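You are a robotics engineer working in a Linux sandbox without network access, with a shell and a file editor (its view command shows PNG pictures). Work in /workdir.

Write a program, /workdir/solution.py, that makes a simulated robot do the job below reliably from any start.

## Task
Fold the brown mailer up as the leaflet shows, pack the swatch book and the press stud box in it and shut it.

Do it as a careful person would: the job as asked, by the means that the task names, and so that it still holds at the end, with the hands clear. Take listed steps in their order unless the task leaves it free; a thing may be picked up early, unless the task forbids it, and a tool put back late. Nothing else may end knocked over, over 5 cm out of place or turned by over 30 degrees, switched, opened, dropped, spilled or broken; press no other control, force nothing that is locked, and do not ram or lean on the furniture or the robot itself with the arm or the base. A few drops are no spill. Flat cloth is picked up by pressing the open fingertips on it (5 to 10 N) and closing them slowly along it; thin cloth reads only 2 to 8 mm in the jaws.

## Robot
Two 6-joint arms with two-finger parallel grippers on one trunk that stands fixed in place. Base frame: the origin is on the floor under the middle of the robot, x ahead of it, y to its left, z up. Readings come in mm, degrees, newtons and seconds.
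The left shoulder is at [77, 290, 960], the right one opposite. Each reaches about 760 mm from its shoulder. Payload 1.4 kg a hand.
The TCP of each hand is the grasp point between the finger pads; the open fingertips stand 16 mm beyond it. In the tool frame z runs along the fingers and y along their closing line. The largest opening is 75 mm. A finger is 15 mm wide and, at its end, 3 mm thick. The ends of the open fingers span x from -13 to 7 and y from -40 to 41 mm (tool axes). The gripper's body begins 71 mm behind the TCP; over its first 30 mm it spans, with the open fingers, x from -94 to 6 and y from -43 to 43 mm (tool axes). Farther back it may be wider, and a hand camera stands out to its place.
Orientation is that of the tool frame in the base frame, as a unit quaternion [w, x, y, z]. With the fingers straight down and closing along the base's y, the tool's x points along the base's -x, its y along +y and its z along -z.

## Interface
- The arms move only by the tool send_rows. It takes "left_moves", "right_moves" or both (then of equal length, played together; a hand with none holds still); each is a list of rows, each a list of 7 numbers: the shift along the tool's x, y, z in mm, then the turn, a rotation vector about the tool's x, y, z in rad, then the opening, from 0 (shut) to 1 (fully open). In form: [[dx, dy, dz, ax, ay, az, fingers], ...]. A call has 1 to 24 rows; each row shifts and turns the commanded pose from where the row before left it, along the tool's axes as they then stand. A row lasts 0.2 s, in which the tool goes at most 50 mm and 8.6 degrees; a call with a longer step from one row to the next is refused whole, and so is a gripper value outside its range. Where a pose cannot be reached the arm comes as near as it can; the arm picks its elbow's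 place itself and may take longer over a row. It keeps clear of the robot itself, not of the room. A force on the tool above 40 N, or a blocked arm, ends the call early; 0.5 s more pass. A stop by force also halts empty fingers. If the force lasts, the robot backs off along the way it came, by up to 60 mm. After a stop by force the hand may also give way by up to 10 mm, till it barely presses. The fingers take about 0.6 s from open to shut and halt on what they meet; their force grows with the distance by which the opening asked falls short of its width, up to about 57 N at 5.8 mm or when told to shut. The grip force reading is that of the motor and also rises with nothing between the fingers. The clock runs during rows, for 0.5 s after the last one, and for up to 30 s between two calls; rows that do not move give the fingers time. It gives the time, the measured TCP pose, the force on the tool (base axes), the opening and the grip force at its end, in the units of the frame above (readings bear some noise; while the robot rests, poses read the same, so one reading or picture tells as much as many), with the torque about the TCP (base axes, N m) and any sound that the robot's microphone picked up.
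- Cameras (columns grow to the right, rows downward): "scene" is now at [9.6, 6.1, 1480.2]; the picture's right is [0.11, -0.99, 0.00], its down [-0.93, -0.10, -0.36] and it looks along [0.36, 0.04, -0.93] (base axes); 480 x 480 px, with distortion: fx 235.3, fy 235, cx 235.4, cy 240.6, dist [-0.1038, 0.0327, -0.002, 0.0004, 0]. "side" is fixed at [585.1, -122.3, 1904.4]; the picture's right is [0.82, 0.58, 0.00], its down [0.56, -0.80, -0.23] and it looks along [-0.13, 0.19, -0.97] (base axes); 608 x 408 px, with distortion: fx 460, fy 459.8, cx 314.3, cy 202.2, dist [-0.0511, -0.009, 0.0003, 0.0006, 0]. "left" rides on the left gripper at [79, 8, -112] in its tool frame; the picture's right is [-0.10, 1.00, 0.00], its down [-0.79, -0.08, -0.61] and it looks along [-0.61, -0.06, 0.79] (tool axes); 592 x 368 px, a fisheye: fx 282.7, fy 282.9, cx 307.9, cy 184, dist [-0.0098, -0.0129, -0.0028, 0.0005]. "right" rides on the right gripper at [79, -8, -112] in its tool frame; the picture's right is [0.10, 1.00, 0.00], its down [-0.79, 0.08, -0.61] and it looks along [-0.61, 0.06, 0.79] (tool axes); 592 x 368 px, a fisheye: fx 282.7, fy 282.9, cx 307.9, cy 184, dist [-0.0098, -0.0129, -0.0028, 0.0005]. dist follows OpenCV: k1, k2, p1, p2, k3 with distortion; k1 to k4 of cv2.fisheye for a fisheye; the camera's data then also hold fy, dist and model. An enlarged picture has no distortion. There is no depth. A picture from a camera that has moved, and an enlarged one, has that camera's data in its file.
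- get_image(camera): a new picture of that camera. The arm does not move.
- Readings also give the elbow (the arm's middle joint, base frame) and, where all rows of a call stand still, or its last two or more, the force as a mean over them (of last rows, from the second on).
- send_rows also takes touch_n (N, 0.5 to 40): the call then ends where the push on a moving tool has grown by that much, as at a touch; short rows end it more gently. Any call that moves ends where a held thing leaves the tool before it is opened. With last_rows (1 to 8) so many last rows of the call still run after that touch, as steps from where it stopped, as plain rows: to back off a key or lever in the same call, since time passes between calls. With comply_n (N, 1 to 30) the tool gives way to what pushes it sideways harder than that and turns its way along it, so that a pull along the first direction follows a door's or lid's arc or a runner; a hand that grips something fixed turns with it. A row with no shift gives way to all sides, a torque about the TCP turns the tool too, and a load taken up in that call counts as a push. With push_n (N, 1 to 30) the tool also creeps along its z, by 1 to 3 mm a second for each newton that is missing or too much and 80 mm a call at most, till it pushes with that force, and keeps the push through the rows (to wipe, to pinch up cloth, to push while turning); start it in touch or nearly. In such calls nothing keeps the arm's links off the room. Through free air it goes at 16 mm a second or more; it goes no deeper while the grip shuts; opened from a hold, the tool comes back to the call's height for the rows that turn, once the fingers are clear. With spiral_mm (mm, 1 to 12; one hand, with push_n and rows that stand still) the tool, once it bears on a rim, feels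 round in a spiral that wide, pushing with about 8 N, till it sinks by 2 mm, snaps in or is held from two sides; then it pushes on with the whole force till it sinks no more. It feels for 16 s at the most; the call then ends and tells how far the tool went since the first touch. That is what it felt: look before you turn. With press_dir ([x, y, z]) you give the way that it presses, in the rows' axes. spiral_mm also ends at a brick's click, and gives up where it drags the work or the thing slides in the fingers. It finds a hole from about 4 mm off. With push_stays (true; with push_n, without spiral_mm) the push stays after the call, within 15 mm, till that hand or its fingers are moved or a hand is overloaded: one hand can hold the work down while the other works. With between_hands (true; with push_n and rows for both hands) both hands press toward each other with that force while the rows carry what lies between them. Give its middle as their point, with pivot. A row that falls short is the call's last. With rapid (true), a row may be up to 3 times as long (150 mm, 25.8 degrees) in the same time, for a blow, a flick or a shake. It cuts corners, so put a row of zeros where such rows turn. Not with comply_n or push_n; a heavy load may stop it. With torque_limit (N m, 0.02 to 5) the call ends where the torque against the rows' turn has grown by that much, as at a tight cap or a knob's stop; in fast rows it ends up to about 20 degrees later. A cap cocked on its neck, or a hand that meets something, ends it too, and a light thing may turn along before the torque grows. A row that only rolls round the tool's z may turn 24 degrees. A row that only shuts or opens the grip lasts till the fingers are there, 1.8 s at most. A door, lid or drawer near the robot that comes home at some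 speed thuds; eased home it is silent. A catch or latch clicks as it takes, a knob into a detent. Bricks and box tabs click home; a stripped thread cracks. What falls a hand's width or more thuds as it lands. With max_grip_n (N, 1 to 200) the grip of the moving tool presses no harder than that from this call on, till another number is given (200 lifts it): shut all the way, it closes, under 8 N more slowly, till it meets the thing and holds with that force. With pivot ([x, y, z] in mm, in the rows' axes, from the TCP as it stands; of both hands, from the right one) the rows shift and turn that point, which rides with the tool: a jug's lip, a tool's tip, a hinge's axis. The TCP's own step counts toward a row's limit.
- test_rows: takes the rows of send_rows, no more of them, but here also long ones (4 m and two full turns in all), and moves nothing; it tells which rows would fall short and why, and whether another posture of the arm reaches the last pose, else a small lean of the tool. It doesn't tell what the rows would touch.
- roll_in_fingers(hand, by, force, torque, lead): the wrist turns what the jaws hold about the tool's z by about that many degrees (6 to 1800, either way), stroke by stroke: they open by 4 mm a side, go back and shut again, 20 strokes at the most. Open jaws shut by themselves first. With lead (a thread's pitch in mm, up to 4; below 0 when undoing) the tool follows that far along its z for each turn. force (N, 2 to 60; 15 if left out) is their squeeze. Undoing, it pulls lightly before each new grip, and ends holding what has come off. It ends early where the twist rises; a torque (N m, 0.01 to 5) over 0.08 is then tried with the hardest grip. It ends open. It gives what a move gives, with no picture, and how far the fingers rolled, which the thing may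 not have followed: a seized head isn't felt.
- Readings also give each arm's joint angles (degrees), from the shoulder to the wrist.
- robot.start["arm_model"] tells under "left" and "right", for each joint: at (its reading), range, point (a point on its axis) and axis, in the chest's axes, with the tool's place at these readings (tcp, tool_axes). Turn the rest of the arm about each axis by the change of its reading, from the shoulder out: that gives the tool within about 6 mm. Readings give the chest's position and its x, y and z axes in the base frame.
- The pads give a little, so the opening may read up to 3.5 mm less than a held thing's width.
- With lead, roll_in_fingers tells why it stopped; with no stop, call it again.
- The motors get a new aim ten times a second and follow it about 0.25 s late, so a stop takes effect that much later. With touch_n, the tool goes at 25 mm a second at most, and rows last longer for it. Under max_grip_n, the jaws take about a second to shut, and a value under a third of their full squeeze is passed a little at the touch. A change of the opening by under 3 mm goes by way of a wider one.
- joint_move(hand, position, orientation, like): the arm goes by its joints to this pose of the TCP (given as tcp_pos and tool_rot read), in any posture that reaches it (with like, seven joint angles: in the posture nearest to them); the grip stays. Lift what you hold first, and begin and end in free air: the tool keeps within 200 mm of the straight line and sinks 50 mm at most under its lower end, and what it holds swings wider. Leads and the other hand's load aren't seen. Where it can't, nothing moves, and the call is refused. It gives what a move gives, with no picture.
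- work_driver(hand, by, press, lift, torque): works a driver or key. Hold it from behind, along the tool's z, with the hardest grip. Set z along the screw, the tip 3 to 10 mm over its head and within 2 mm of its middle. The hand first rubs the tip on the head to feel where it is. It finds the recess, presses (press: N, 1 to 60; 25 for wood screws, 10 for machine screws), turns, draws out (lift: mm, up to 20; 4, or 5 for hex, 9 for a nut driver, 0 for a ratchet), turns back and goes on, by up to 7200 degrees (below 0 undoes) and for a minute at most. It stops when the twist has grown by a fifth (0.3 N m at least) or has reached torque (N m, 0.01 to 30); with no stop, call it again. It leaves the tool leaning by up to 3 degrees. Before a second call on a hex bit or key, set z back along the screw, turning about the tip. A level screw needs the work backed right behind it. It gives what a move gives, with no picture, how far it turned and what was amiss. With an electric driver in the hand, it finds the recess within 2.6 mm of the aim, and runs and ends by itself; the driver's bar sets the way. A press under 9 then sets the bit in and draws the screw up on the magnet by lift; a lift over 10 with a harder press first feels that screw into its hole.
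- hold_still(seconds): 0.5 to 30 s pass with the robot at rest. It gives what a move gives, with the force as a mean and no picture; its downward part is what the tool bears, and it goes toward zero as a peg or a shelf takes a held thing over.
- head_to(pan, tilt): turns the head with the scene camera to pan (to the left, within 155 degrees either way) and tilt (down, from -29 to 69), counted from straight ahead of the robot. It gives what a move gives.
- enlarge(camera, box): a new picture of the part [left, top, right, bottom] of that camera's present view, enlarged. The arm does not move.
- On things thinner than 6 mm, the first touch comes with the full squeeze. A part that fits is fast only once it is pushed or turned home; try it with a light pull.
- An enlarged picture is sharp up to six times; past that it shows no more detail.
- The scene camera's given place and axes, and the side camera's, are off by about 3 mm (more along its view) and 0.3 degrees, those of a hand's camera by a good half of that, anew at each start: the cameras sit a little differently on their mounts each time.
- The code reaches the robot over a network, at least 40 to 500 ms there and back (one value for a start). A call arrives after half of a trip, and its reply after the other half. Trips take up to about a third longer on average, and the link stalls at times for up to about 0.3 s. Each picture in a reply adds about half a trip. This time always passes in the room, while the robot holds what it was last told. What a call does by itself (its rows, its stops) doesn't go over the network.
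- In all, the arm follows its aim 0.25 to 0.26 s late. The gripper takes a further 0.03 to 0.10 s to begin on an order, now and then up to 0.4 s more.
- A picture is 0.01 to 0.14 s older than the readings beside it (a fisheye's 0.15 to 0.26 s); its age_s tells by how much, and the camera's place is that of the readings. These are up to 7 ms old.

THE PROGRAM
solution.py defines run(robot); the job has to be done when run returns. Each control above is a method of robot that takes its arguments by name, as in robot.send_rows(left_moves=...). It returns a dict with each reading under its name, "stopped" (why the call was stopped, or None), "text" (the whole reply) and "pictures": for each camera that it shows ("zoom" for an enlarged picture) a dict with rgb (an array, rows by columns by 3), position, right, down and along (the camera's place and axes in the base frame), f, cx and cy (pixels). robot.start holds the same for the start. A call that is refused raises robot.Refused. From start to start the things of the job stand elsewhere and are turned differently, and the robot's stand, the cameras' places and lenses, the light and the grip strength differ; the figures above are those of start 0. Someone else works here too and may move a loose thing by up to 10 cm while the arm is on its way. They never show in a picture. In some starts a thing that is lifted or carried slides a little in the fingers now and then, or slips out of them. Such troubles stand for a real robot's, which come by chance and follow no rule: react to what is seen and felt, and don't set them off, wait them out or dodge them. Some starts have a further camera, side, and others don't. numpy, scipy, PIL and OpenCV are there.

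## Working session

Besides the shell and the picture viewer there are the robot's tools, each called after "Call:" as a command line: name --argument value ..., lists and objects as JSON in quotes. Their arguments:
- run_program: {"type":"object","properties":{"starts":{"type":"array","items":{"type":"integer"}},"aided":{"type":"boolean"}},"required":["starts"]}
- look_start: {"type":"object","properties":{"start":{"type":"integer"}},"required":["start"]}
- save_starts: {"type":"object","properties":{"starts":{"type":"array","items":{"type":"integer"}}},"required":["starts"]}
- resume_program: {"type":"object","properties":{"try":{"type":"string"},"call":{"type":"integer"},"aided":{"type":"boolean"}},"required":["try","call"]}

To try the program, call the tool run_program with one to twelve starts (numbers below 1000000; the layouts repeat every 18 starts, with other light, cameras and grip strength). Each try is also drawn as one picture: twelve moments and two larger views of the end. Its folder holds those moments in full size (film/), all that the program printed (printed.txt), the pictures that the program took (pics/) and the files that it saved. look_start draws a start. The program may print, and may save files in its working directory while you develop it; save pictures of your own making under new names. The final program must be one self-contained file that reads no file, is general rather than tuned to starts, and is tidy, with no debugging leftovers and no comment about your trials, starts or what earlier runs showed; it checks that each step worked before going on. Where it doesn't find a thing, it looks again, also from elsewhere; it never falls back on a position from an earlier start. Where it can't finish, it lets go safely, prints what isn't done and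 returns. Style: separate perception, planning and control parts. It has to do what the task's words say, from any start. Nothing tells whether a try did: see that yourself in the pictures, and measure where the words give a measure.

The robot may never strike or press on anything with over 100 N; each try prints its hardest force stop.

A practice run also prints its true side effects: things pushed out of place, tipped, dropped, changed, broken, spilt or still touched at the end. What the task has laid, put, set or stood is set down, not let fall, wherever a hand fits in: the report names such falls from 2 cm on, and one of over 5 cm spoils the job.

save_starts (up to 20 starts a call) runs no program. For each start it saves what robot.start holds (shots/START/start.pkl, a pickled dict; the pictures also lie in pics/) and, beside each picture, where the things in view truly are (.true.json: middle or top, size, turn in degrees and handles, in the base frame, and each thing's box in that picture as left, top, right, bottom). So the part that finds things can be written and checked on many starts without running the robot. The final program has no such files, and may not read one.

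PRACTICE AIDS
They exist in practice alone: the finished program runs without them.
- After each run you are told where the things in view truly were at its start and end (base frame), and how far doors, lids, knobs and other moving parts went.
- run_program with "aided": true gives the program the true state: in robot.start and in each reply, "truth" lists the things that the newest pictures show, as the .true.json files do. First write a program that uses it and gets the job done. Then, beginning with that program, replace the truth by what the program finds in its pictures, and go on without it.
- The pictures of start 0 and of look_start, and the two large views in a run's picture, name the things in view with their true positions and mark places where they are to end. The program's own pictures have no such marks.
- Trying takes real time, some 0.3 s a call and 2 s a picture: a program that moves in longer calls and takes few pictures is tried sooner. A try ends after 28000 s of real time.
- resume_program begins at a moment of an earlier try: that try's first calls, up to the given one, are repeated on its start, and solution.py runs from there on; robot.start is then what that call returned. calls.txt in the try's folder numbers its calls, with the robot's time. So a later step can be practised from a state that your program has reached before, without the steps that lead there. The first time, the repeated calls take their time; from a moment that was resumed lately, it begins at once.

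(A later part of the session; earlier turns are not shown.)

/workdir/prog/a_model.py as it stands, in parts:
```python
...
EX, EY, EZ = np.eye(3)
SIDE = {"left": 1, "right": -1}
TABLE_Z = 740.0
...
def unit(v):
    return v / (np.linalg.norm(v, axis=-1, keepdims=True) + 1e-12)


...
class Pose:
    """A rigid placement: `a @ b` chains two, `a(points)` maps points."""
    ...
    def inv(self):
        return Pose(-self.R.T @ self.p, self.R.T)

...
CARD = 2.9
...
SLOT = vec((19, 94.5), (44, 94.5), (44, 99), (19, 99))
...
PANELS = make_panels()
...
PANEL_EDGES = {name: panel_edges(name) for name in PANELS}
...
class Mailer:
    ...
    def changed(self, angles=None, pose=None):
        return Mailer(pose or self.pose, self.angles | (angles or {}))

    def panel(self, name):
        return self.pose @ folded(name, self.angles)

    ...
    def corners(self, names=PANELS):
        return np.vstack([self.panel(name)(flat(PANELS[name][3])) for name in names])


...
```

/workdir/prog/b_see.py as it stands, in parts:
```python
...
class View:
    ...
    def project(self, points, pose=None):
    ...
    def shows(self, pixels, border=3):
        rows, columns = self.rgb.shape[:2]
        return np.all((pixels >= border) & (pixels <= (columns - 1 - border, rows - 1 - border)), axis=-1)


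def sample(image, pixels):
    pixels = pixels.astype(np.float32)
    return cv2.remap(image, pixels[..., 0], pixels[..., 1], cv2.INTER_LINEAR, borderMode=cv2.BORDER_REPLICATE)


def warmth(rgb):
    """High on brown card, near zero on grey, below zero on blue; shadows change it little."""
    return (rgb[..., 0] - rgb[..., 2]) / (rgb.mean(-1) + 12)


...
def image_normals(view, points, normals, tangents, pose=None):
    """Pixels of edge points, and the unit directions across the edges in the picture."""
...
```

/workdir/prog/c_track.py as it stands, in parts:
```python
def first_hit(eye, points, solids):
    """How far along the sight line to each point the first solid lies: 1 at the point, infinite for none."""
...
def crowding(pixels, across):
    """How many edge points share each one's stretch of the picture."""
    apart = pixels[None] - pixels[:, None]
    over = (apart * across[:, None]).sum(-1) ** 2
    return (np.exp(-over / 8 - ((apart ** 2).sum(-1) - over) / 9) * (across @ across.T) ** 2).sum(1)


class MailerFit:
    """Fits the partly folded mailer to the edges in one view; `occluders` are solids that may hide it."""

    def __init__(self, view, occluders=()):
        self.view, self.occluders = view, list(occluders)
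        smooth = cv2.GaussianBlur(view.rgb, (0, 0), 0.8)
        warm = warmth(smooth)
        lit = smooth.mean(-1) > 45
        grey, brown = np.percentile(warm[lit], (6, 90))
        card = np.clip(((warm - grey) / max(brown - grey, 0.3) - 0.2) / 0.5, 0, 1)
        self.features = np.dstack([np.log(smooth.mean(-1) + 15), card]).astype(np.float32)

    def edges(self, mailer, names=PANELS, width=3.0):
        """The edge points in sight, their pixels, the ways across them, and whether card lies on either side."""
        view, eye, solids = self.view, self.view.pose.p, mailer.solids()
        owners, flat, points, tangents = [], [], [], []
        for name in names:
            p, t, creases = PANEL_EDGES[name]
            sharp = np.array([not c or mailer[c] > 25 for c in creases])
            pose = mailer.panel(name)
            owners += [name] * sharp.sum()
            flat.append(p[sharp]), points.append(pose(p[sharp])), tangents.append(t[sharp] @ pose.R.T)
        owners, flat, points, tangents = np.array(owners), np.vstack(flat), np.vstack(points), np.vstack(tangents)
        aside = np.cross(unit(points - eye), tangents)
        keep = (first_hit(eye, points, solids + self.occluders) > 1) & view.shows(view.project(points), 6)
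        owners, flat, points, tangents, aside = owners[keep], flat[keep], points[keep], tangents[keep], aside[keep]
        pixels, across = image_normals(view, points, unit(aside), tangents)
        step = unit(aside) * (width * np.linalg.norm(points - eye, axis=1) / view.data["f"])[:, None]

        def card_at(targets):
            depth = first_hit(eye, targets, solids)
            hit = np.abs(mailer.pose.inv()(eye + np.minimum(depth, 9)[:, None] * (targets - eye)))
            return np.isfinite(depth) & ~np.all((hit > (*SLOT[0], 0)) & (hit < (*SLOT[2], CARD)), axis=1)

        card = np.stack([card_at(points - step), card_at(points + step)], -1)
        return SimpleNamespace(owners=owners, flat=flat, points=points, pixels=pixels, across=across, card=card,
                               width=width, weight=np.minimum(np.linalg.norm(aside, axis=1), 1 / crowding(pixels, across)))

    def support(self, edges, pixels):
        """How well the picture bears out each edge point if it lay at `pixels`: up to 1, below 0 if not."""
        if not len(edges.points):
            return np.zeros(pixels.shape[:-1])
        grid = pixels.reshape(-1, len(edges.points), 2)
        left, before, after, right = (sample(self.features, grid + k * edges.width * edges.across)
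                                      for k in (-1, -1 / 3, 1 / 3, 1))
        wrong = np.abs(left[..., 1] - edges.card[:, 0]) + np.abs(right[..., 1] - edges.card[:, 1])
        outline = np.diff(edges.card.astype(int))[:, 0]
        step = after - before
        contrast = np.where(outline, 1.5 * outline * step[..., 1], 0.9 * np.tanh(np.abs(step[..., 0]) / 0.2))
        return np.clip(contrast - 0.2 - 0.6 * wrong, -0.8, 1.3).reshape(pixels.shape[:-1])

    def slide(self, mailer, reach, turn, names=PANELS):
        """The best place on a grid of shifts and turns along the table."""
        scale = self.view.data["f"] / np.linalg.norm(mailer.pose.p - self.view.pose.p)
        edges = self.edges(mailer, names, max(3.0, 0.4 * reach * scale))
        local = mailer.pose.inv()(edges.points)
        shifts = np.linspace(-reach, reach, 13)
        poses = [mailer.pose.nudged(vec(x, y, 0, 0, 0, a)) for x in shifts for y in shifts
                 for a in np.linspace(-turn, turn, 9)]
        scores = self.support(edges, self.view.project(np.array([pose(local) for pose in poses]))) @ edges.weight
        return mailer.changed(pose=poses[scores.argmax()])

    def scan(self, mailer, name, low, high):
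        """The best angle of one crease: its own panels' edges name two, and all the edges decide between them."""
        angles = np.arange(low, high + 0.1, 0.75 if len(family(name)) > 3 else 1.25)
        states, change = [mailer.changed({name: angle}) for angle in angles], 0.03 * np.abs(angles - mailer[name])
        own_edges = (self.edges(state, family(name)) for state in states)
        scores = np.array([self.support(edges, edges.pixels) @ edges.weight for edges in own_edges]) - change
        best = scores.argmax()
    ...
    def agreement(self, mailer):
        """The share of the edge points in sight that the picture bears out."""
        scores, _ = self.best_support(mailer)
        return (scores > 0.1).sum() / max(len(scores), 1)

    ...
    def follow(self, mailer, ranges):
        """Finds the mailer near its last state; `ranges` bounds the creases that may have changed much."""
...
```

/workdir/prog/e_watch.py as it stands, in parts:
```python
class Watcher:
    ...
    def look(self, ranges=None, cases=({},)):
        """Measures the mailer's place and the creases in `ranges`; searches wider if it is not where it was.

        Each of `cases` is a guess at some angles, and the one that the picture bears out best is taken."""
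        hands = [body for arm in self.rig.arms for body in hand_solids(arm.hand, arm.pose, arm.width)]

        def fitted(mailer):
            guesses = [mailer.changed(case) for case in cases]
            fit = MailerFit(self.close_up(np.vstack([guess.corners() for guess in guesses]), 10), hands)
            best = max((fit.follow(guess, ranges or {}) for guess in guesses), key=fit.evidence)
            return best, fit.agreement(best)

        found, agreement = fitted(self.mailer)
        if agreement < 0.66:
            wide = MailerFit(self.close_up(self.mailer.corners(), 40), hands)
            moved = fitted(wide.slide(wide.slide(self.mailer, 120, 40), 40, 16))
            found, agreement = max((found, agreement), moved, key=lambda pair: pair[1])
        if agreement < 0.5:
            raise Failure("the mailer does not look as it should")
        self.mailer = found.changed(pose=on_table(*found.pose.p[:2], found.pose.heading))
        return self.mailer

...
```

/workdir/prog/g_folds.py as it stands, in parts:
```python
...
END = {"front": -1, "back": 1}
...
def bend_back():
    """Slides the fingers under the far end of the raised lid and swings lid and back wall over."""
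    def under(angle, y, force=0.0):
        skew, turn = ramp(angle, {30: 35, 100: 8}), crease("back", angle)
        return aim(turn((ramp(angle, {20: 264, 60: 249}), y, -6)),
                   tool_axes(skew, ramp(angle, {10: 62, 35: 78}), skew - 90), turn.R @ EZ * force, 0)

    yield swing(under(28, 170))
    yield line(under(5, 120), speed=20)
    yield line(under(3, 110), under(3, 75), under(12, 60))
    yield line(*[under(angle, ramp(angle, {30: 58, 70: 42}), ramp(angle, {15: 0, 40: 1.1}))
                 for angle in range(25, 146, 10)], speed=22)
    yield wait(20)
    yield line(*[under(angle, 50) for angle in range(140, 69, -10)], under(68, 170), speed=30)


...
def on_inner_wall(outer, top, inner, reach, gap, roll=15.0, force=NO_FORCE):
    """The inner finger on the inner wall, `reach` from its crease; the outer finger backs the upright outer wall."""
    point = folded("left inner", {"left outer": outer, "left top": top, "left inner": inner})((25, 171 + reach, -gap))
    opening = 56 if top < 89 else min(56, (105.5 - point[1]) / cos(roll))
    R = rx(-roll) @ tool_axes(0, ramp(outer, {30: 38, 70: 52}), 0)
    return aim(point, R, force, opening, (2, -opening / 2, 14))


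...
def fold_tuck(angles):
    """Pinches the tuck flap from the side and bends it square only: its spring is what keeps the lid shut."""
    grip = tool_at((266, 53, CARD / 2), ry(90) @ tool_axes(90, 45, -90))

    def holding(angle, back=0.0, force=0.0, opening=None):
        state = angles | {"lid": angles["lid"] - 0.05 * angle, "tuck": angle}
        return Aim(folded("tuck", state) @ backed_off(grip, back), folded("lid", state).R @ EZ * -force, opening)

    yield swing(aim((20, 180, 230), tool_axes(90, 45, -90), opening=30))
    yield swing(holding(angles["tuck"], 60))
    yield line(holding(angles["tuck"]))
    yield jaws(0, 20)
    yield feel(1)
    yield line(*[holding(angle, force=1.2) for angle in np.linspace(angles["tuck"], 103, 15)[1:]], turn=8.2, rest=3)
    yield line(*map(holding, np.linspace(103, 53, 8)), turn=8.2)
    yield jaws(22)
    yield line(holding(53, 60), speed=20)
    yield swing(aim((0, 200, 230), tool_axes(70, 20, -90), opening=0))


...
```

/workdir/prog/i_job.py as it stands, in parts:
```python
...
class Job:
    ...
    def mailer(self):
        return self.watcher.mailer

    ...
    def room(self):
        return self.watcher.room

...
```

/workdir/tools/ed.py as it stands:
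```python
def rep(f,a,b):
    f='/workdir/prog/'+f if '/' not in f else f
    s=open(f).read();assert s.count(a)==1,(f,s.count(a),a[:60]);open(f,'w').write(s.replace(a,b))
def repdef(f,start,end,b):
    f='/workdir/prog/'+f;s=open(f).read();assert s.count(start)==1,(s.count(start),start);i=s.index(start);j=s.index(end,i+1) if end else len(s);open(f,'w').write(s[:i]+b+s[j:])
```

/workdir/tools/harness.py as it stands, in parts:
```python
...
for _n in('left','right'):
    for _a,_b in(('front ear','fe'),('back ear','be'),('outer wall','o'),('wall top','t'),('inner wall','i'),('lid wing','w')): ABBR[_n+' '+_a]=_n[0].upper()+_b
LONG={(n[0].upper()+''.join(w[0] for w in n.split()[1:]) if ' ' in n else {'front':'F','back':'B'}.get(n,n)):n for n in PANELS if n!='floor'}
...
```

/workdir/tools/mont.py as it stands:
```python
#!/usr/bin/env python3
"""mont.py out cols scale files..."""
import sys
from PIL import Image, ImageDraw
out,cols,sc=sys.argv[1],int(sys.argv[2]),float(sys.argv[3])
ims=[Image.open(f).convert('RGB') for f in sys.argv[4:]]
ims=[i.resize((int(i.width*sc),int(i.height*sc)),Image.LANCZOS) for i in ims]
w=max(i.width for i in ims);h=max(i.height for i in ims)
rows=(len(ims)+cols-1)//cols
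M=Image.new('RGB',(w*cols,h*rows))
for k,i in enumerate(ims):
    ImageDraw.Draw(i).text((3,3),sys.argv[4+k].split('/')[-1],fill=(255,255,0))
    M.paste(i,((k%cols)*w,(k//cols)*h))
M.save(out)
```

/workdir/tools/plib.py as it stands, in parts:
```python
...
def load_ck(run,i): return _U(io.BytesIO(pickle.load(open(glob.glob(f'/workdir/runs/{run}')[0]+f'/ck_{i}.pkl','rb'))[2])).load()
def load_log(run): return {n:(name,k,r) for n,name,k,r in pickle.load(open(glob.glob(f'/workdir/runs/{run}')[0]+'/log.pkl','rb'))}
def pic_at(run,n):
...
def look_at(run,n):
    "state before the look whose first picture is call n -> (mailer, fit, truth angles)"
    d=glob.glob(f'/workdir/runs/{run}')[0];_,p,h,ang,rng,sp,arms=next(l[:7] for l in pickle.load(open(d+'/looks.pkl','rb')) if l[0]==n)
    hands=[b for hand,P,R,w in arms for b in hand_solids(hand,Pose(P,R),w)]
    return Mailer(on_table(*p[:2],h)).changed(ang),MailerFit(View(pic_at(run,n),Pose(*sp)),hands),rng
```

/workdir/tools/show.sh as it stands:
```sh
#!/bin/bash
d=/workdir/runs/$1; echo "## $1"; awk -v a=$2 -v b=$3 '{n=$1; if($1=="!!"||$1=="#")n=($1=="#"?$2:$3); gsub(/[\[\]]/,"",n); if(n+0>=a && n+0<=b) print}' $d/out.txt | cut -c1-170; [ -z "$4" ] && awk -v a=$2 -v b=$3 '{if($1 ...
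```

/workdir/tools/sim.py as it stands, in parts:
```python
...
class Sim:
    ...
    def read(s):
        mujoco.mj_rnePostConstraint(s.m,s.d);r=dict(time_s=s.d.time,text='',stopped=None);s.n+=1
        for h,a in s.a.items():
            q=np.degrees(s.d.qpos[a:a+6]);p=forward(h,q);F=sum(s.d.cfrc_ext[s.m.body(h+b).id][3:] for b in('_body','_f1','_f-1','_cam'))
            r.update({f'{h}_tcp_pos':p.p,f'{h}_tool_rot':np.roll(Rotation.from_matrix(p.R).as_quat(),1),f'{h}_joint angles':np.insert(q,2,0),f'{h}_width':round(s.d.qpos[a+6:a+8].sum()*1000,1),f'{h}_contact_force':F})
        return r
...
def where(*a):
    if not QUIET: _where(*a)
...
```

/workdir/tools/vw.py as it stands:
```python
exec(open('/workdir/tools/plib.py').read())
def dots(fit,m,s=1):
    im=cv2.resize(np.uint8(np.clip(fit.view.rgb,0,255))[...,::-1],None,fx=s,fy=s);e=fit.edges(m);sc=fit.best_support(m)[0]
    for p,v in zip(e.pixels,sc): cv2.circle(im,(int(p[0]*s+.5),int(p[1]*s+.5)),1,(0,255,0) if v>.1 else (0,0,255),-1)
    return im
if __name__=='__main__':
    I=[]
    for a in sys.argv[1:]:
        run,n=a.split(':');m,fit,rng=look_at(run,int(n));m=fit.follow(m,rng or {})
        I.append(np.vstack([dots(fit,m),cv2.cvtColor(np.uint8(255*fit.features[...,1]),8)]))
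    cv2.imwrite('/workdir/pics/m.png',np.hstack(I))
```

View /workdir/pics/m.png

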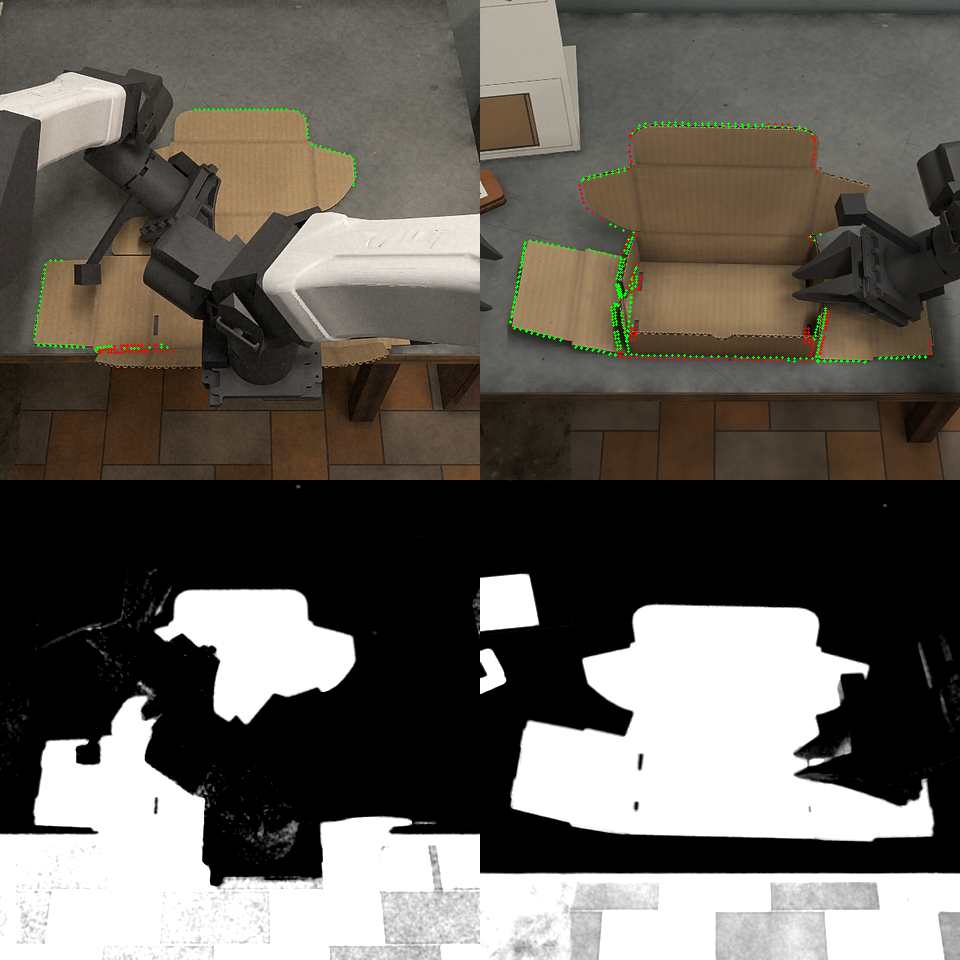

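```bash
cd /workdir && sed -n '/^def edge_samples/,/^class Mailer/p' prog/a_model.py | head -70; cat > /tmp/t.py <<'E'
exec(open('/workdir/tools/plib.py').read())
I=[]
for run,n in (('063_start77',144),('063_start86',257),('059_start63',195),('059_start44',None),('059_start47',None),('063_start72',None)):
    if n is None: n=next(l[0] for l in pickle.load(open(glob.glob('runs/'+run)[0]+'/looks.pkl','rb')) if l[4] and l[4].get('front')==(65,98))
    m,fit,rng=look_at(run,n);g=np.log(cv2.GaussianBlur(fit.view.rgb,(0,0),.8).mean(-1)+15).astype('f')
    r=np.sqrt(np.maximum(cv2.cornerMinEigenVal(g,5),0));md=np.median(r[fit.features[...,1]>.9]);print(run,round(md,4),np.percentile(r,[99,99.8])/md, fit.view.data['f']/840)
    I.append(np.uint8(np.clip(r*2500,0,255))[200:440])
cv2.imwrite('pics/m.png',np.vstack([np.hstack(I[:3]),np.hstack(I[3:])]))
E
python3 /tmp/t.py
```

```text
def edge_samples(polygon, step=6.0):
    """Points along a flat polygon's longer edges, and the outward normals there."""
    polygon = np.asarray(polygon, float)
    following = np.roll(polygon, -1, axis=0)
    winding = np.sign((polygon[:, 0] * following[:, 1] - polygon[:, 1] * following[:, 0]).sum())
    points, normals = [], []
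    for a, b in zip(polygon, following):
        length = np.linalg.norm(b - a)
        if length < 8:
            continue
        along = (b - a) / length
        count = max(1, int((length - 4) / step))
        for distance in 2 + (np.arange(count) + 0.5) * (length - 4) / count:
            points.append([*(a + along * distance), 0])
            normals.append([winding * along[1], -winding * along[0], 0])
    return np.array(points), np.array(normals)


def solid(points):
    """The planes of the convex body round the points, padded to a fixed count."""
    planes = np.unique(ConvexHull(points).equations.round(4), axis=0)
    return np.resize(planes, (12, 4))


def placed_solid(planes, pose):
    normals = planes[:, :3] @ pose.R.T
    return np.c_[normals, planes[:, 3] - normals @ pose.p]


def block(low, high):
    return np.array([(x, y, z) for x in (low[0], high[0]) for y in (low[1], high[1]) for z in (low[2], high[2])], float)


def hand_solids(hand, pose, opening, margin=6.0):
    """Generous convex bodies round the fingers, the gripper, its camera, the wrist and the forearm."""
    m, half = margin, opening / 2
    parts = [[(x, k * y, z) for z, back, thick in ((16 + m, -7, 3), (-75, -100, 28))
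              for x in (back - m, 7 + m) for y in (half - m, half + thick + m)] for k in (1, -1)]
    parts += [block((-100 - m, -50 - m, -105 - m), (10 + m, 50 + m, -60)), block((-85, -42, -205), (5, 42, -100)),
              block((0, -16, -135), (68, 16, -103))]
    solids = [placed_solid(solid(np.array(part, float)), pose) for part in parts]
    joints, axes, _ = arm_chain(hand, inverse(hand, pose)[0])
    for a, b in ((joints[4], joints[4] + 100 * SIDE[hand] * axes[4]), (joints[4], joints[3]), (joints[3], joints[2])):
        along = Rotation.align_vectors([b - a, axes[3]], [EZ, EY], [np.inf, 1])[0].as_matrix()
        solids.append(placed_solid(solid(block((-42, -46, -25), (42, 46, np.linalg.norm(b - a) + 15))), Pose(a, along)))
    return solids + [placed_solid(solid(block((62, -30, -142), (104, 30, -98))), pose)]


def family(name):
    """A panel and all that hangs on it."""
    return [name] + [member for child in PANELS if PANELS[child][0] == name for member in family(child)]


def panel_edges(name):
    """Points on a panel's edges, on both its faces, their tangents, and the crease each lies on ('' if cut)."""
    points, normals = edge_samples(PANELS[name][3], 3.5 if "ear" in name else 6.0)
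    if name == "floor":
        slots = [edge_samples(SLOT * (x, y), 4.0) for x in (1, -1) for y in (1, -1)]
        points, normals = (np.vstack(part) for part in zip((points, normals), *slots))
    creases = np.full(len(points), "", object)
    for other, (parent, _, _, outline) in PANELS.items():
        if parent == name or other == PANELS[name][0]:
            joined = [cv2.pointPolygonTest(outline.astype(np.float32), tuple(p[:2]), False) > 0 for p in points + normals]
            creases[joined] = other if parent == name else name
    return np.r_[points, points + CARD * EZ], np.tile(np.cross(EZ, normals), (2, 1)), np.tile(creases, 2)


PANEL_EDGES = {name: panel_edges(name) for name in PANELS}
PANEL_SOLIDS = {name: solid([(x, y, z) for x, y in outline for z in (0, CARD)]) + (0, 0, 0, 0.15)
                for name, (_, _, _, outline) in PANELS.items()}
063_start77 0.0168 [ 8.7 13.8] 0.8705952380952381
063_start86 0.01 [12.3 19.5] 0.8759523809523809
059_start63 0.0087 [14.2 21.5] 0.8807142857142857
059_start44 0.0096 [12.2 19.4] 0.8369047619047619
059_start47 0.016 [ 6.3 10.1] 0.8630952380952381
063_start72 0.0096 [12.5 19.7] 0.8388095238095238
```

View /workdir/pics/m.png

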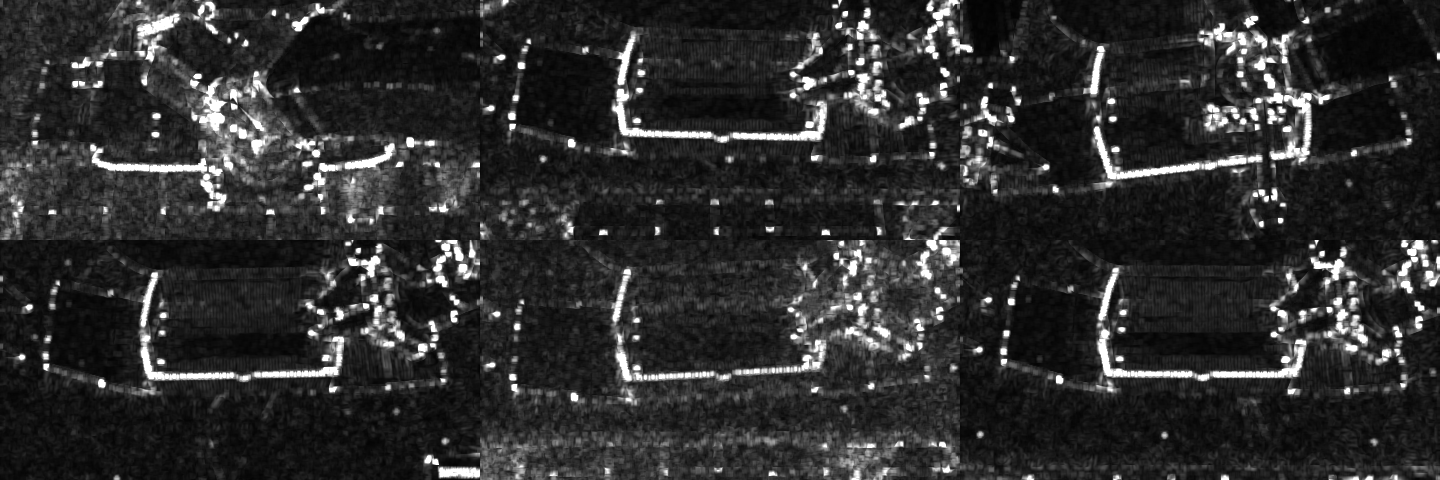

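```bash
cd /workdir && cat > /tmp/p.py <<'E'
exec(open('/workdir/tools/ed.py').read())
repdef('c_track.py','class MailerFit:','    def slide(','''class MailerFit:
    """Fits the partly folded mailer to the edges in one view; `occluders` are solids that may hide it.

    Three cues are used: steps in brightness, brown card against the grey table, and the flutes that show in cut edges."""

    def __init__(self, view, table_corner, occluders=()):
        self.view, self.table_corner, self.occluders = view, table_corner, list(occluders)
        smooth = cv2.GaussianBlur(view.rgb, (0, 0), 0.8)
        brightness, warm = np.float32(np.log(smooth.mean(-1) + 15)), warmth(smooth)
        grey, brown = np.percentile(warm[smooth.mean(-1) > 45], (6, 90))
        card = np.clip(((warm - grey) / max(brown - grey, 0.3) - 0.2) / 0.5, 0, 1)
        rough = np.sqrt(np.maximum(cv2.cornerMinEigenVal(brightness, 5), 0))
        flutes = np.clip((rough - 2 * np.median(rough)) / 0.08, 0, 1)
        self.features = np.dstack([brightness, card, flutes]).astype(np.float32)

    def edges(self, mailer, names=PANELS, width=3.0):
        """The edge points in sight, their pixels, the ways across them, and what should be seen at them."""
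        view, eye, solids = self.view, self.view.pose.p, mailer.solids()
        columns = []
        for name in names:
            p, t, creases = PANEL_EDGES[name]
            pose = mailer.panel(name)
            facing = (np.cross(t, EZ) * unit(pose.inv()(eye) - p)).sum(1)
            fluted = np.clip((facing - 0.55) / 0.25, 0, 1) * (creases == "") * (np.abs(t[:, 1]) > 0.8) * (width < 5)
            sharp = np.array([not c or mailer[c] > 25 for c in creases])
            columns.append([part[sharp] for part in (np.full(len(p), name), p, pose(p), t @ pose.R.T, fluted)])
        columns = [np.concatenate(parts) for parts in zip(*columns)]
        keep = (first_hit(eye, columns[2], solids + self.occluders) > 1) & view.shows(view.project(columns[2]), 6)
        owners, unfolded, points, tangents, fluted = (column[keep] for column in columns)
        aside = np.cross(unit(points - eye), tangents)
        pixels, across = image_normals(view, points, unit(aside), tangents)
        step = unit(aside) * (width * np.linalg.norm(points - eye, axis=1) / view.data["f"])[:, None]

        def card_at(targets):
            """1 where card lies in the line of sight, 0 for the table, not a number for the room beyond it."""
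            depth, rays = first_hit(eye, targets, solids), targets - eye
            hit = np.abs(mailer.pose.inv()(eye + np.minimum(depth, 9)[:, None] * rays))
            on_card = np.isfinite(depth) & ~np.all((hit > (*SLOT[0], 0)) & (hit < (*SLOT[2], CARD)), axis=1)
            ground = eye[:2] + rays[:, :2] * (TABLE_Z - eye[2]) / rays[:, 2:]
            return np.where(on_card, 1, np.where(np.all(ground > self.table_corner + 5, axis=1), 0, np.nan))

        return SimpleNamespace(owners=owners, flat=unfolded, points=points, pixels=pixels, across=across, width=width,
                               card=np.stack([card_at(points - step), card_at(points + step)], -1), fluted=fluted,
                               weight=np.minimum(np.linalg.norm(aside, axis=1), 1 / crowding(pixels, across)))

    def support(self, edges, pixels):
        """How well the picture bears out each edge point if it lay at `pixels`: about 1, or below 0 if not."""
        if not len(edges.points):
            return np.zeros(pixels.shape[:-1])
        grid = pixels.reshape(-1, len(edges.points), 2)
        left, before, after, right = (sample(self.features, grid + k * edges.width * edges.across)
                                      for k in (-1, -1 / 3, 1 / 3, 1))
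        wrong = np.nansum([np.abs(left[..., 1] - edges.card[:, 0]), np.abs(right[..., 1] - edges.card[:, 1])], 0)
        outline = np.nan_to_num(np.diff(edges.card)[:, 0])
        step = after - before
        contrast = np.where(outline, 1.5 * outline * step[..., 1], 0.9 * np.tanh(np.abs(step[..., 0]) / 0.2))
        plain = np.clip(contrast - 0.2 - 0.6 * wrong, -0.8, 1.3)
        flutes = 1.1 * (before[..., 2] + after[..., 2]) - 0.8
        return (plain + edges.fluted * (flutes - 0.6 * plain)).reshape(pixels.shape[:-1])

''')
rep('e_watch.py','for guess in guesses]), 10), hands)','for guess in guesses]), 10), corner, hands)')
rep('e_watch.py','corners(), 40), hands)','corners(), 40), corner, hands)')
rep('e_watch.py','''        hands = [body for arm''','''        corner = self.room.corner
        hands = [body for arm''')
rep('/workdir/tools/plib.py','Pose(*sp)),hands),rng','Pose(*sp)),corner_of(run),hands),rng')
rep('/workdir/tools/plib.py','def load_log(run):','''import functools
@functools.cache
def corner_of(run): return load_ck(run,sorted(glob.glob(glob.glob(f'/workdir/runs/{run}')[0]+'/ck_*'))[0].split('_')[-1][:-4]).room.corner
@functools.lru_cache(2)
def load_log(run):''')
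E
python3 /tmp/p.py; cat > tools/reg.py <<'E'
exec(open('/workdir/tools/plib.py').read())
from multiprocessing import Pool
NAME={'front':'front wall','back':'back wall','tuck':'tuck flap'}
for s in SIDE: NAME|={s+' outer':s+' outer wall',s+' top':s+' wall top',s+' inner':s+' inner wall',s+' wing':s+' lid wing'}
def one(d):
    run=d.split('/')[-1];L=load_log(run);out=[];AG=[];E=[]
    for l in pickle.load(open(d+'/looks.pkl','rb')):
        if not l[4]: continue
        m,fit,rng=look_at(run,l[0]);T={t['name'][13:]:t.get('now') for t in L[l[0]][2].get('truth',[])};k=list(rng)[0];h=k.split()[0]
        cases=l[7] if len(l)>7 else [{h+' top':a,h+' inner':a+3} for a in(0,55,86)] if rng[k]==(-5,95) else [{}]
        m=max((fit.follow(m.changed(c),rng) for c in cases),key=fit.evidence);AG.append((round(fit.agreement(m),2),l[0]))
        out+=[f'{l[0]} {e}={m[e]:.0f}({T[NAME.get(e,e)]:.0f})' for e in rng if e!='lid' and abs(m[e]-(T.get(NAME.get(e,e)) or m[e]))>(7 if e not in END else 4)]
        if 'front' in rng and T.get('front wall'): E.append(m['front']-T['front wall'])
    print(run[-6:],len(AG),min(AG),'F',np.percentile(E,[0,50,100]),*out,flush=True)
with Pool(2) as p: p.map(one,sum([sorted(glob.glob(f'/workdir/runs/{a}*')) for a in sys.argv[1:]],[]),1)
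E
time OMP_NUM_THREADS=1 timeout 570 python3 tools/reg.py 063 059_start47 059_start44 059_start63 059_start36
```

```text
tart72 29 (0.9, 260) F [-1.2 -0.5  0.7]
tart73 29 (0.83, 451) F [-1.2 -0.7  0.4]
tart77 5 (0.97, 144) F [-0.4  0.3  1. ]
tart75 30 (0.89, 175) F [-0.9 -0.7  0.2]
tart79 29 (0.89, 263) F [-1.8 -0.5  0.3]
tart82 30 (0.87, 297) F [-0.9 -0.4 -0.2]
tart85 30 (0.87, 259) F [-0.6 -0.4  0.2] 399 right wing=-8(-1)
tart86 35 (0.65, 276) F [-1.2 -0.6  0.7]
tart88 33 (0.76, 286) F [-1.  -0.6  0.6]
tart89 29 (0.88, 387) F [-0.8 -0.5  1.2] 393 right wing=-8(-1)
tart47 30 (0.82, 206) F [-0.9  0.4  1. ]
tart44 28 (0.84, 160) F [-0.7 -0.3  1. ]
tart63 37 (0.87, 313) F [-0.8 -0.3  0.2]
tart36 34 (0.5, 348) F [-1.   0.6  1.1] 167 right front ear=-1(7)
real	6m52.253s
user	12m30.835s
sys	0m29.824s
```

```bash
cd /workdir && cp -r prog bak/prog_064; tools/show.sh 063_start88 226 274 | cut -c1-120 | grep -vE "seat_wall [014]|seat_wall2|leave_wall"; echo; grep -E "press_ears 3|stand_wall_up|roll_inner|pinch_wall|seat_wall ?3" runs/063_start72/det.txt | head -14
```

```text
## 063_start88
  # 229 stopped in row 2 (left hand): the held thing left the tool; the commanded pose is now the measured one
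[274] 400,-4,3 [-0.  5.  0.] 0.88 Lo=47
!! FAIL 274 the tabs of the left wall are not in their slots
227 l roll_inner_wall 0 line tip [29. 93. 29.] err [ 1. -1.  2.] F [ 0.6 -1.2 -4. ] w 23.3 1.7
    roll_inner_wall0 B=85 Lfe=90 Lbe=90 Lo=90 Lt=96 Li=64 Rfe=82 Rbe=79
232 l pinch_wall 0 line tip [29. 91. 32.] err [ 4. -4.  5.] F [ 0.4 -0.6 -1.2] w 20.7 0.9
233 l pinch_wall 1 line tip [28. 94. 35.] err [ 3. -6.  5.] F [-1.6  2.9  2.3] w 8.9 31.3
    pinch_wall1 F=91 Lfe=90 Lbe=90 Lo=90 Lt=70 Li=110 Rfe=77 Rbe=75
237 l seat_wall 2 line tip [30. 95. 30.] err [ 5. -5.  8.] F [ 0.2  0.6 -2.6] w 9.0 16.6
239 l seat_wall 3 line tip [32. 91. 32.] err [ 7. -9. 14.] F [  2.6  -0.3 -15.1] w 9.0 16.8
    seat_wall3 F=91 Lfe=90 Lbe=90 Lo=90 Lt=69 Li=111 Rfe=78 Rbe=75
244 l seat_wall 2 line tip [30. 97. 28.] err [ 5. -3.  6.] F [ 1.  -0.  -2.2] w 9.0 15.2
246 l seat_wall 3 line tip [32. 90. 30.] err [  7. -10.  12.] F [  0.7   0.8 -15.2] w 9.0 15.3
    seat_wall3 F=91 Lfe=90 Lbe=90 Lo=90 Lt=69 Li=111 Rfe=77 Rbe=75
251 l seat_wall 2 line tip [31. 96. 29.] err [ 6. -4.  7.] F [ 1.  -0.2 -2.6] w 9.0 15.8
253 l seat_wall 3 line tip [33. 91. 31.] err [ 8. -9. 13.] F [  2.   -0.1 -16.9] w 9.0 15.0
    seat_wall3 F=91 Lfe=90 Lbe=90 Lo=90 Lt=70 Li=110 Rfe=77 Rbe=74
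258 l seat_wall 2 line tip [31. 97. 28.] err [ 6. -3.  6.] F [ 0.2  0.2 -2. ] w 9.0 15.5
260 l seat_wall 3 line tip [33. 91. 30.] err [ 8. -9. 12.] F [  1.5   0.4 -18.6] w 9.0 15.0
    seat_wall3 F=91 Lfe=90 Lbe=90 Lo=90 Lt=70 Li=110 Rfe=77 Rbe=74
265 l seat_wall 2 line tip [32. 96. 31.] err [ 7. -4.  9.] F [ 0.5 -0.1 -2.9] w 9.0 16.1
267 l seat_wall 3 line tip [33. 91. 31.] err [ 8. -9. 13.] F [  1.5  -0.1 -19.9] w 9.0 15.5
    seat_wall3 F=91 Lfe=90 Lbe=90 Lo=90 Lt=70 Li=110 Rfe=76 Rbe=74

231 r press_ears 3 line tip [  3. -80.  59.] err [ 3. -7. -0.] F [  1.1   3.9 -15.4] w 30.4 0.0
235 l stand_wall_up 0 swing tip [ 29. 282.  79.] err [1. 0. 2.] F [-2.  -0.2 -0.7] w 56.1 0.0
236 l stand_wall_up 1 line tip [ 27. 276.  15.] err [-0. -0. -2.] F [ 0.1  0.  -0.8] w 56.1 0.0
237 l stand_wall_up 2 line tip [ 27. 258.  14.] err [-1.  0. -3.] F [ 0.1  0.4 -0.3] w 56.1 0.1
239 l stand_wall_up 3 line tip [26. 83. 57.] err [-1.  1. -4.] F [ 0.3 -0.4 -2.2] w 48.4 0.0
    stand_wall_up3 B=86 Lfe=90 Lbe=90 Lo=90 Lt=86 Li=11 Rfe=81 Rbe=80
241 l roll_inner_wall 0 line tip [28. 94. 28.] err [ 0. -0.  1.] F [ 2. -1. -5.] w 23.5 1.9
    roll_inner_wall0 B=86 Lfe=90 Lbe=90 Lo=90 Lt=98 Li=61 Rfe=82 Rbe=80
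243 l pinch_wall 0 line tip [26. 93. 29.] err [ 1. -2.  2.] F [ 0.  -1.5 -1.6] w 22.7 11.8
244 l pinch_wall 1 line tip [26. 98. 32.] err [ 1. -2.  2.] F [-0.7  1.6  1.9] w 8.8 34.3
    pinch_wall1 F=87 Lfe=90 Lbe=90 Lo=90 Lt=70 Li=110 Rfe=84 Rbe=83
253 l seat_wall 3 line tip [27. 96. 24.] err [ 2. -4.  6.] F [  0.5  -0.7 -13.6] w 9.5 4.4
    seat_wall3 F=88 Lfe=90 Lbe=90 Lo=90 Lt=83 Li=97 Rfe=76 Rbe=74
288 r stand_wall_up 0 swing tip [  29. -283.   80.] err [ 1. -2.  2.] F [-0.6  0.4 -0.4] w 56.5 0.0
```

```bash
cd /workdir && cat > tools/seat.py <<'E'
import glob,re,sys
for d in sum([sorted(glob.glob(f'/workdir/runs/{a}*')) for a in sys.argv[1:]],[]):
    out=[];L=open(d+'/det.txt').read().split('\n');last=''
    for i,l in enumerate(L):
        if ' seat_wall 3 ' in l:
            v=[float(x) for x in re.findall(r'-?\d+\.\d*',l)];h=l.split()[1];t=re.search(h.upper()+r't=(\d+)',L[i+1])
            out.append(('| '+h+' ' if h!=last else '')+f"y{v[1]:.0f} z{v[2]:.0f} g{v[10]:.0f} t{t and t[1]};");last=h
    if out: print(d[-2:],*out[:8])
E
python3 tools/seat.py 063 059_start{38,40,42,44,47,48,51,63} 055
```

```text
72 | l y96 z24 g4 t83; | r y-97 z23 g7 t81;
73 | l y97 z24 g8 t81; | r y-96 z24 g7 t80;
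75 | l y97 z23 g4 t80; | r y-96 z24 g7 t80;
79 | l y99 z25 g6 t80; | r y-98 z26 g4 t81;
82 | l y95 z24 g7 t80; | r y-94 z26 g10 t80;
85 | l y99 z25 g8 t82; | r y-99 z26 g15 t70; y-97 z26 g7 t80;
86 | l y98 z26 g8 t80; | r y-95 z26 g9 t80;
88 | l y91 z32 g17 t69; y90 z30 g15 t69; y91 z31 g15 t70; y91 z30 g15 t70; y91 z31 g16 t70; y96 z23 g6 t80; | r y-95 z31 g15 t71; y-93 z23 g6 t81;
89 | l y95 z25 g6 t81; | r y-98 z25 g4 t81;
38 | l y95 z26 g17 t73; y93 z24 g8 t81; | r y-97 z26 g5 t80;
40 | l y98 z25 g7 t80; | r y-94 z24 g5 t81;
42 | l y99 z26 g7 t80; | r y-96 z23 g4 t82;
44 | l y91 z23 g6 t81; | r y-98 z25 g7 t80;
47 | l y97 z26 g5 t80; y96 z26 g5 t80; | r y-96 z21 g7 t80;
48 | l y95 z27 g8 t76; y96 z26 g4 t81; | r y-96 z24 g6 t81;
51 | l y97 z24 g3 t81; | r y-97 z30 g14 t77; y-96 z23 g6 t81;
63 | l y96 z25 g8 t80; | r y-98 z24 g7 t81;
25 | l y98 z25 g7 t81; | r y-98 z24 g5 t89;
32 | l y97 z26 g9 t84; | r y-95 z25 g5 t80;
34 | l y92 z24 g8 t80; | r y-94 z25 g7 t84;
41 | l y101 z25 g7 t81; | r y-95 z29 g25 t69; y-96 z27 g5 t81;
```

```bash
cd /workdir && tools/show.sh 063_start88 205 226 x; grep -E "seat_wall [12] " runs/063_start{72,73,79,82}/det.txt | cut -d: -f2 | cut -c1-110 | head -12; grep -E "^3[0-9]* . (seat_wall [123]|pinch_wall)" runs/063_start88/det.txt | cut -c1-110; python3 tools/mont.py pics/m.png 2 1.5 runs/063_start88/pk_247_seat_wall3.jpg runs/063_start88/pk_316_seat_wall3.jpg
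```

```text
## 063_start88
[209] 398,-2,2 [-1.  6.  0.] 0.94 Lo=29
[212] 399,-2,2 [-0.  5.  0.] 0.89 Lo=27
[213] 399,-2,2 [-0.  5.  0.] 0.89 F=74 B=75
[218] 399,-2,2 [-0.  5. -0.] 0.88 F=84 B=84
[220] 399,-2,2 [-0.  5.  0.] 0.93 F=88 B=87
247 l seat_wall 1 line tip [25. 98. 22.] err [ 0. -2.  0.] F [ 0.3 -0.7 -0.6] w 15.6 0.0
251 l seat_wall 2 line tip [ 25. 101.  22.] err [ 0.  1. -0.] F [ 0.3 -0.  -0.4] w 9.0 32.1
300 r seat_wall 1 line tip [  24. -100.   21.] err [-1. -0. -1.] F [ 0.2 -0.7 -0.8] w 15.6 0.1
304 r seat_wall 2 line tip [  24. -100.   21.] err [-1. -0. -1.] F [-0.3  0.1 -0.8] w 9.2 7.7
240 l seat_wall 1 line tip [ 23. 101.  23.] err [-2.  1.  1.] F [ 0.7  0.3 -0.6] w 15.5 0.0
244 l seat_wall 2 line tip [ 24. 100.  23.] err [-1. -0.  1.] F [ 1.3 -0.3 -2.5] w 9.2 8.0
293 r seat_wall 1 line tip [ 27. -97.  24.] err [2. 3. 2.] F [ 0.2 -0.4 -0.1] w 15.5 0.3
297 r seat_wall 2 line tip [ 26. -99.  23.] err [1. 1. 1.] F [ 0.6 -0.2  0.5] w 9.2 6.0
247 l seat_wall 1 line tip [ 23. 101.  23.] err [-2.  1.  1.] F [-0.5  0.  -1. ] w 15.8 0.0
254 l seat_wall 2 line tip [24. 99. 23.] err [-1. -1.  1.] F [ 1.7  0.4 -1.4] w 9.2 5.4
302 r seat_wall 1 line tip [ 27. -98.  27.] err [2. 2. 5.] F [ 0.4 -0.7 -2.1] w 15.8 1.6
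303 r seat_wall 2 line tip [  28. -100.   27.] err [3. 0. 5.] F [ 0.1 -0.2 -2.1] w 9.2 2.9
300 l pinch_wall 1 line tip [ 23. 100.  28.] err [-2.  0. -2.] F [-0.8  1.5  2.3] w 8.6 31.8
303 l seat_wall 1 line tip [24. 99. 24.] err [-1. -1.  2.] F [ 0.3  0.1 -1.7] w 15.8 1.3
313 l seat_wall 2 line tip [26. 99. 26.] err [ 1. -1.  4.] F [ 1.4  0.  -3.7] w 9.2 5.0
315 l seat_wall 3 line tip [27. 96. 23.] err [ 2. -4.  5.] F [  1.6  -0.4 -12.4] w 9.3 5.9
357 r pinch_wall 0 line tip [ 28. -95.  29.] err [3. 0. 2.] F [ 0.4  1.7 -1.3] w 20.5 7.4
358 r pinch_wall 1 line tip [ 28. -99.  33.] err [3. 1. 3.] F [-1.6 -1.2  2.5] w 8.6 39.0
361 r seat_wall 1 line tip [ 28. -97.  29.] err [3. 3. 7.] F [ 1.3 -0.2 -2.2] w 15.7 0.8
368 r seat_wall 2 line tip [ 29. -99.  30.] err [4. 1. 8.] F [ 1.7  0.7 -3.6] w 9.0 14.2
370 r seat_wall 3 line tip [ 32. -95.  31.] err [ 7.  5. 13.] F [  3.5   0.5 -15.2] w 9.0 14.6
374 r seat_wall 1 line tip [ 28. -98.  26.] err [3. 2. 4.] F [ 0.5  0.7 -1.6] w 16.1 0.5
375 r seat_wall 2 line tip [  28. -100.   26.] err [3. 0. 4.] F [ 1.6  0.7 -2.5] w 9.2 5.8
377 r seat_wall 3 line tip [ 29. -93.  23.] err [4. 7. 5.] F [ -1.9  -1.2 -13.6] w 9.3 6.5
```

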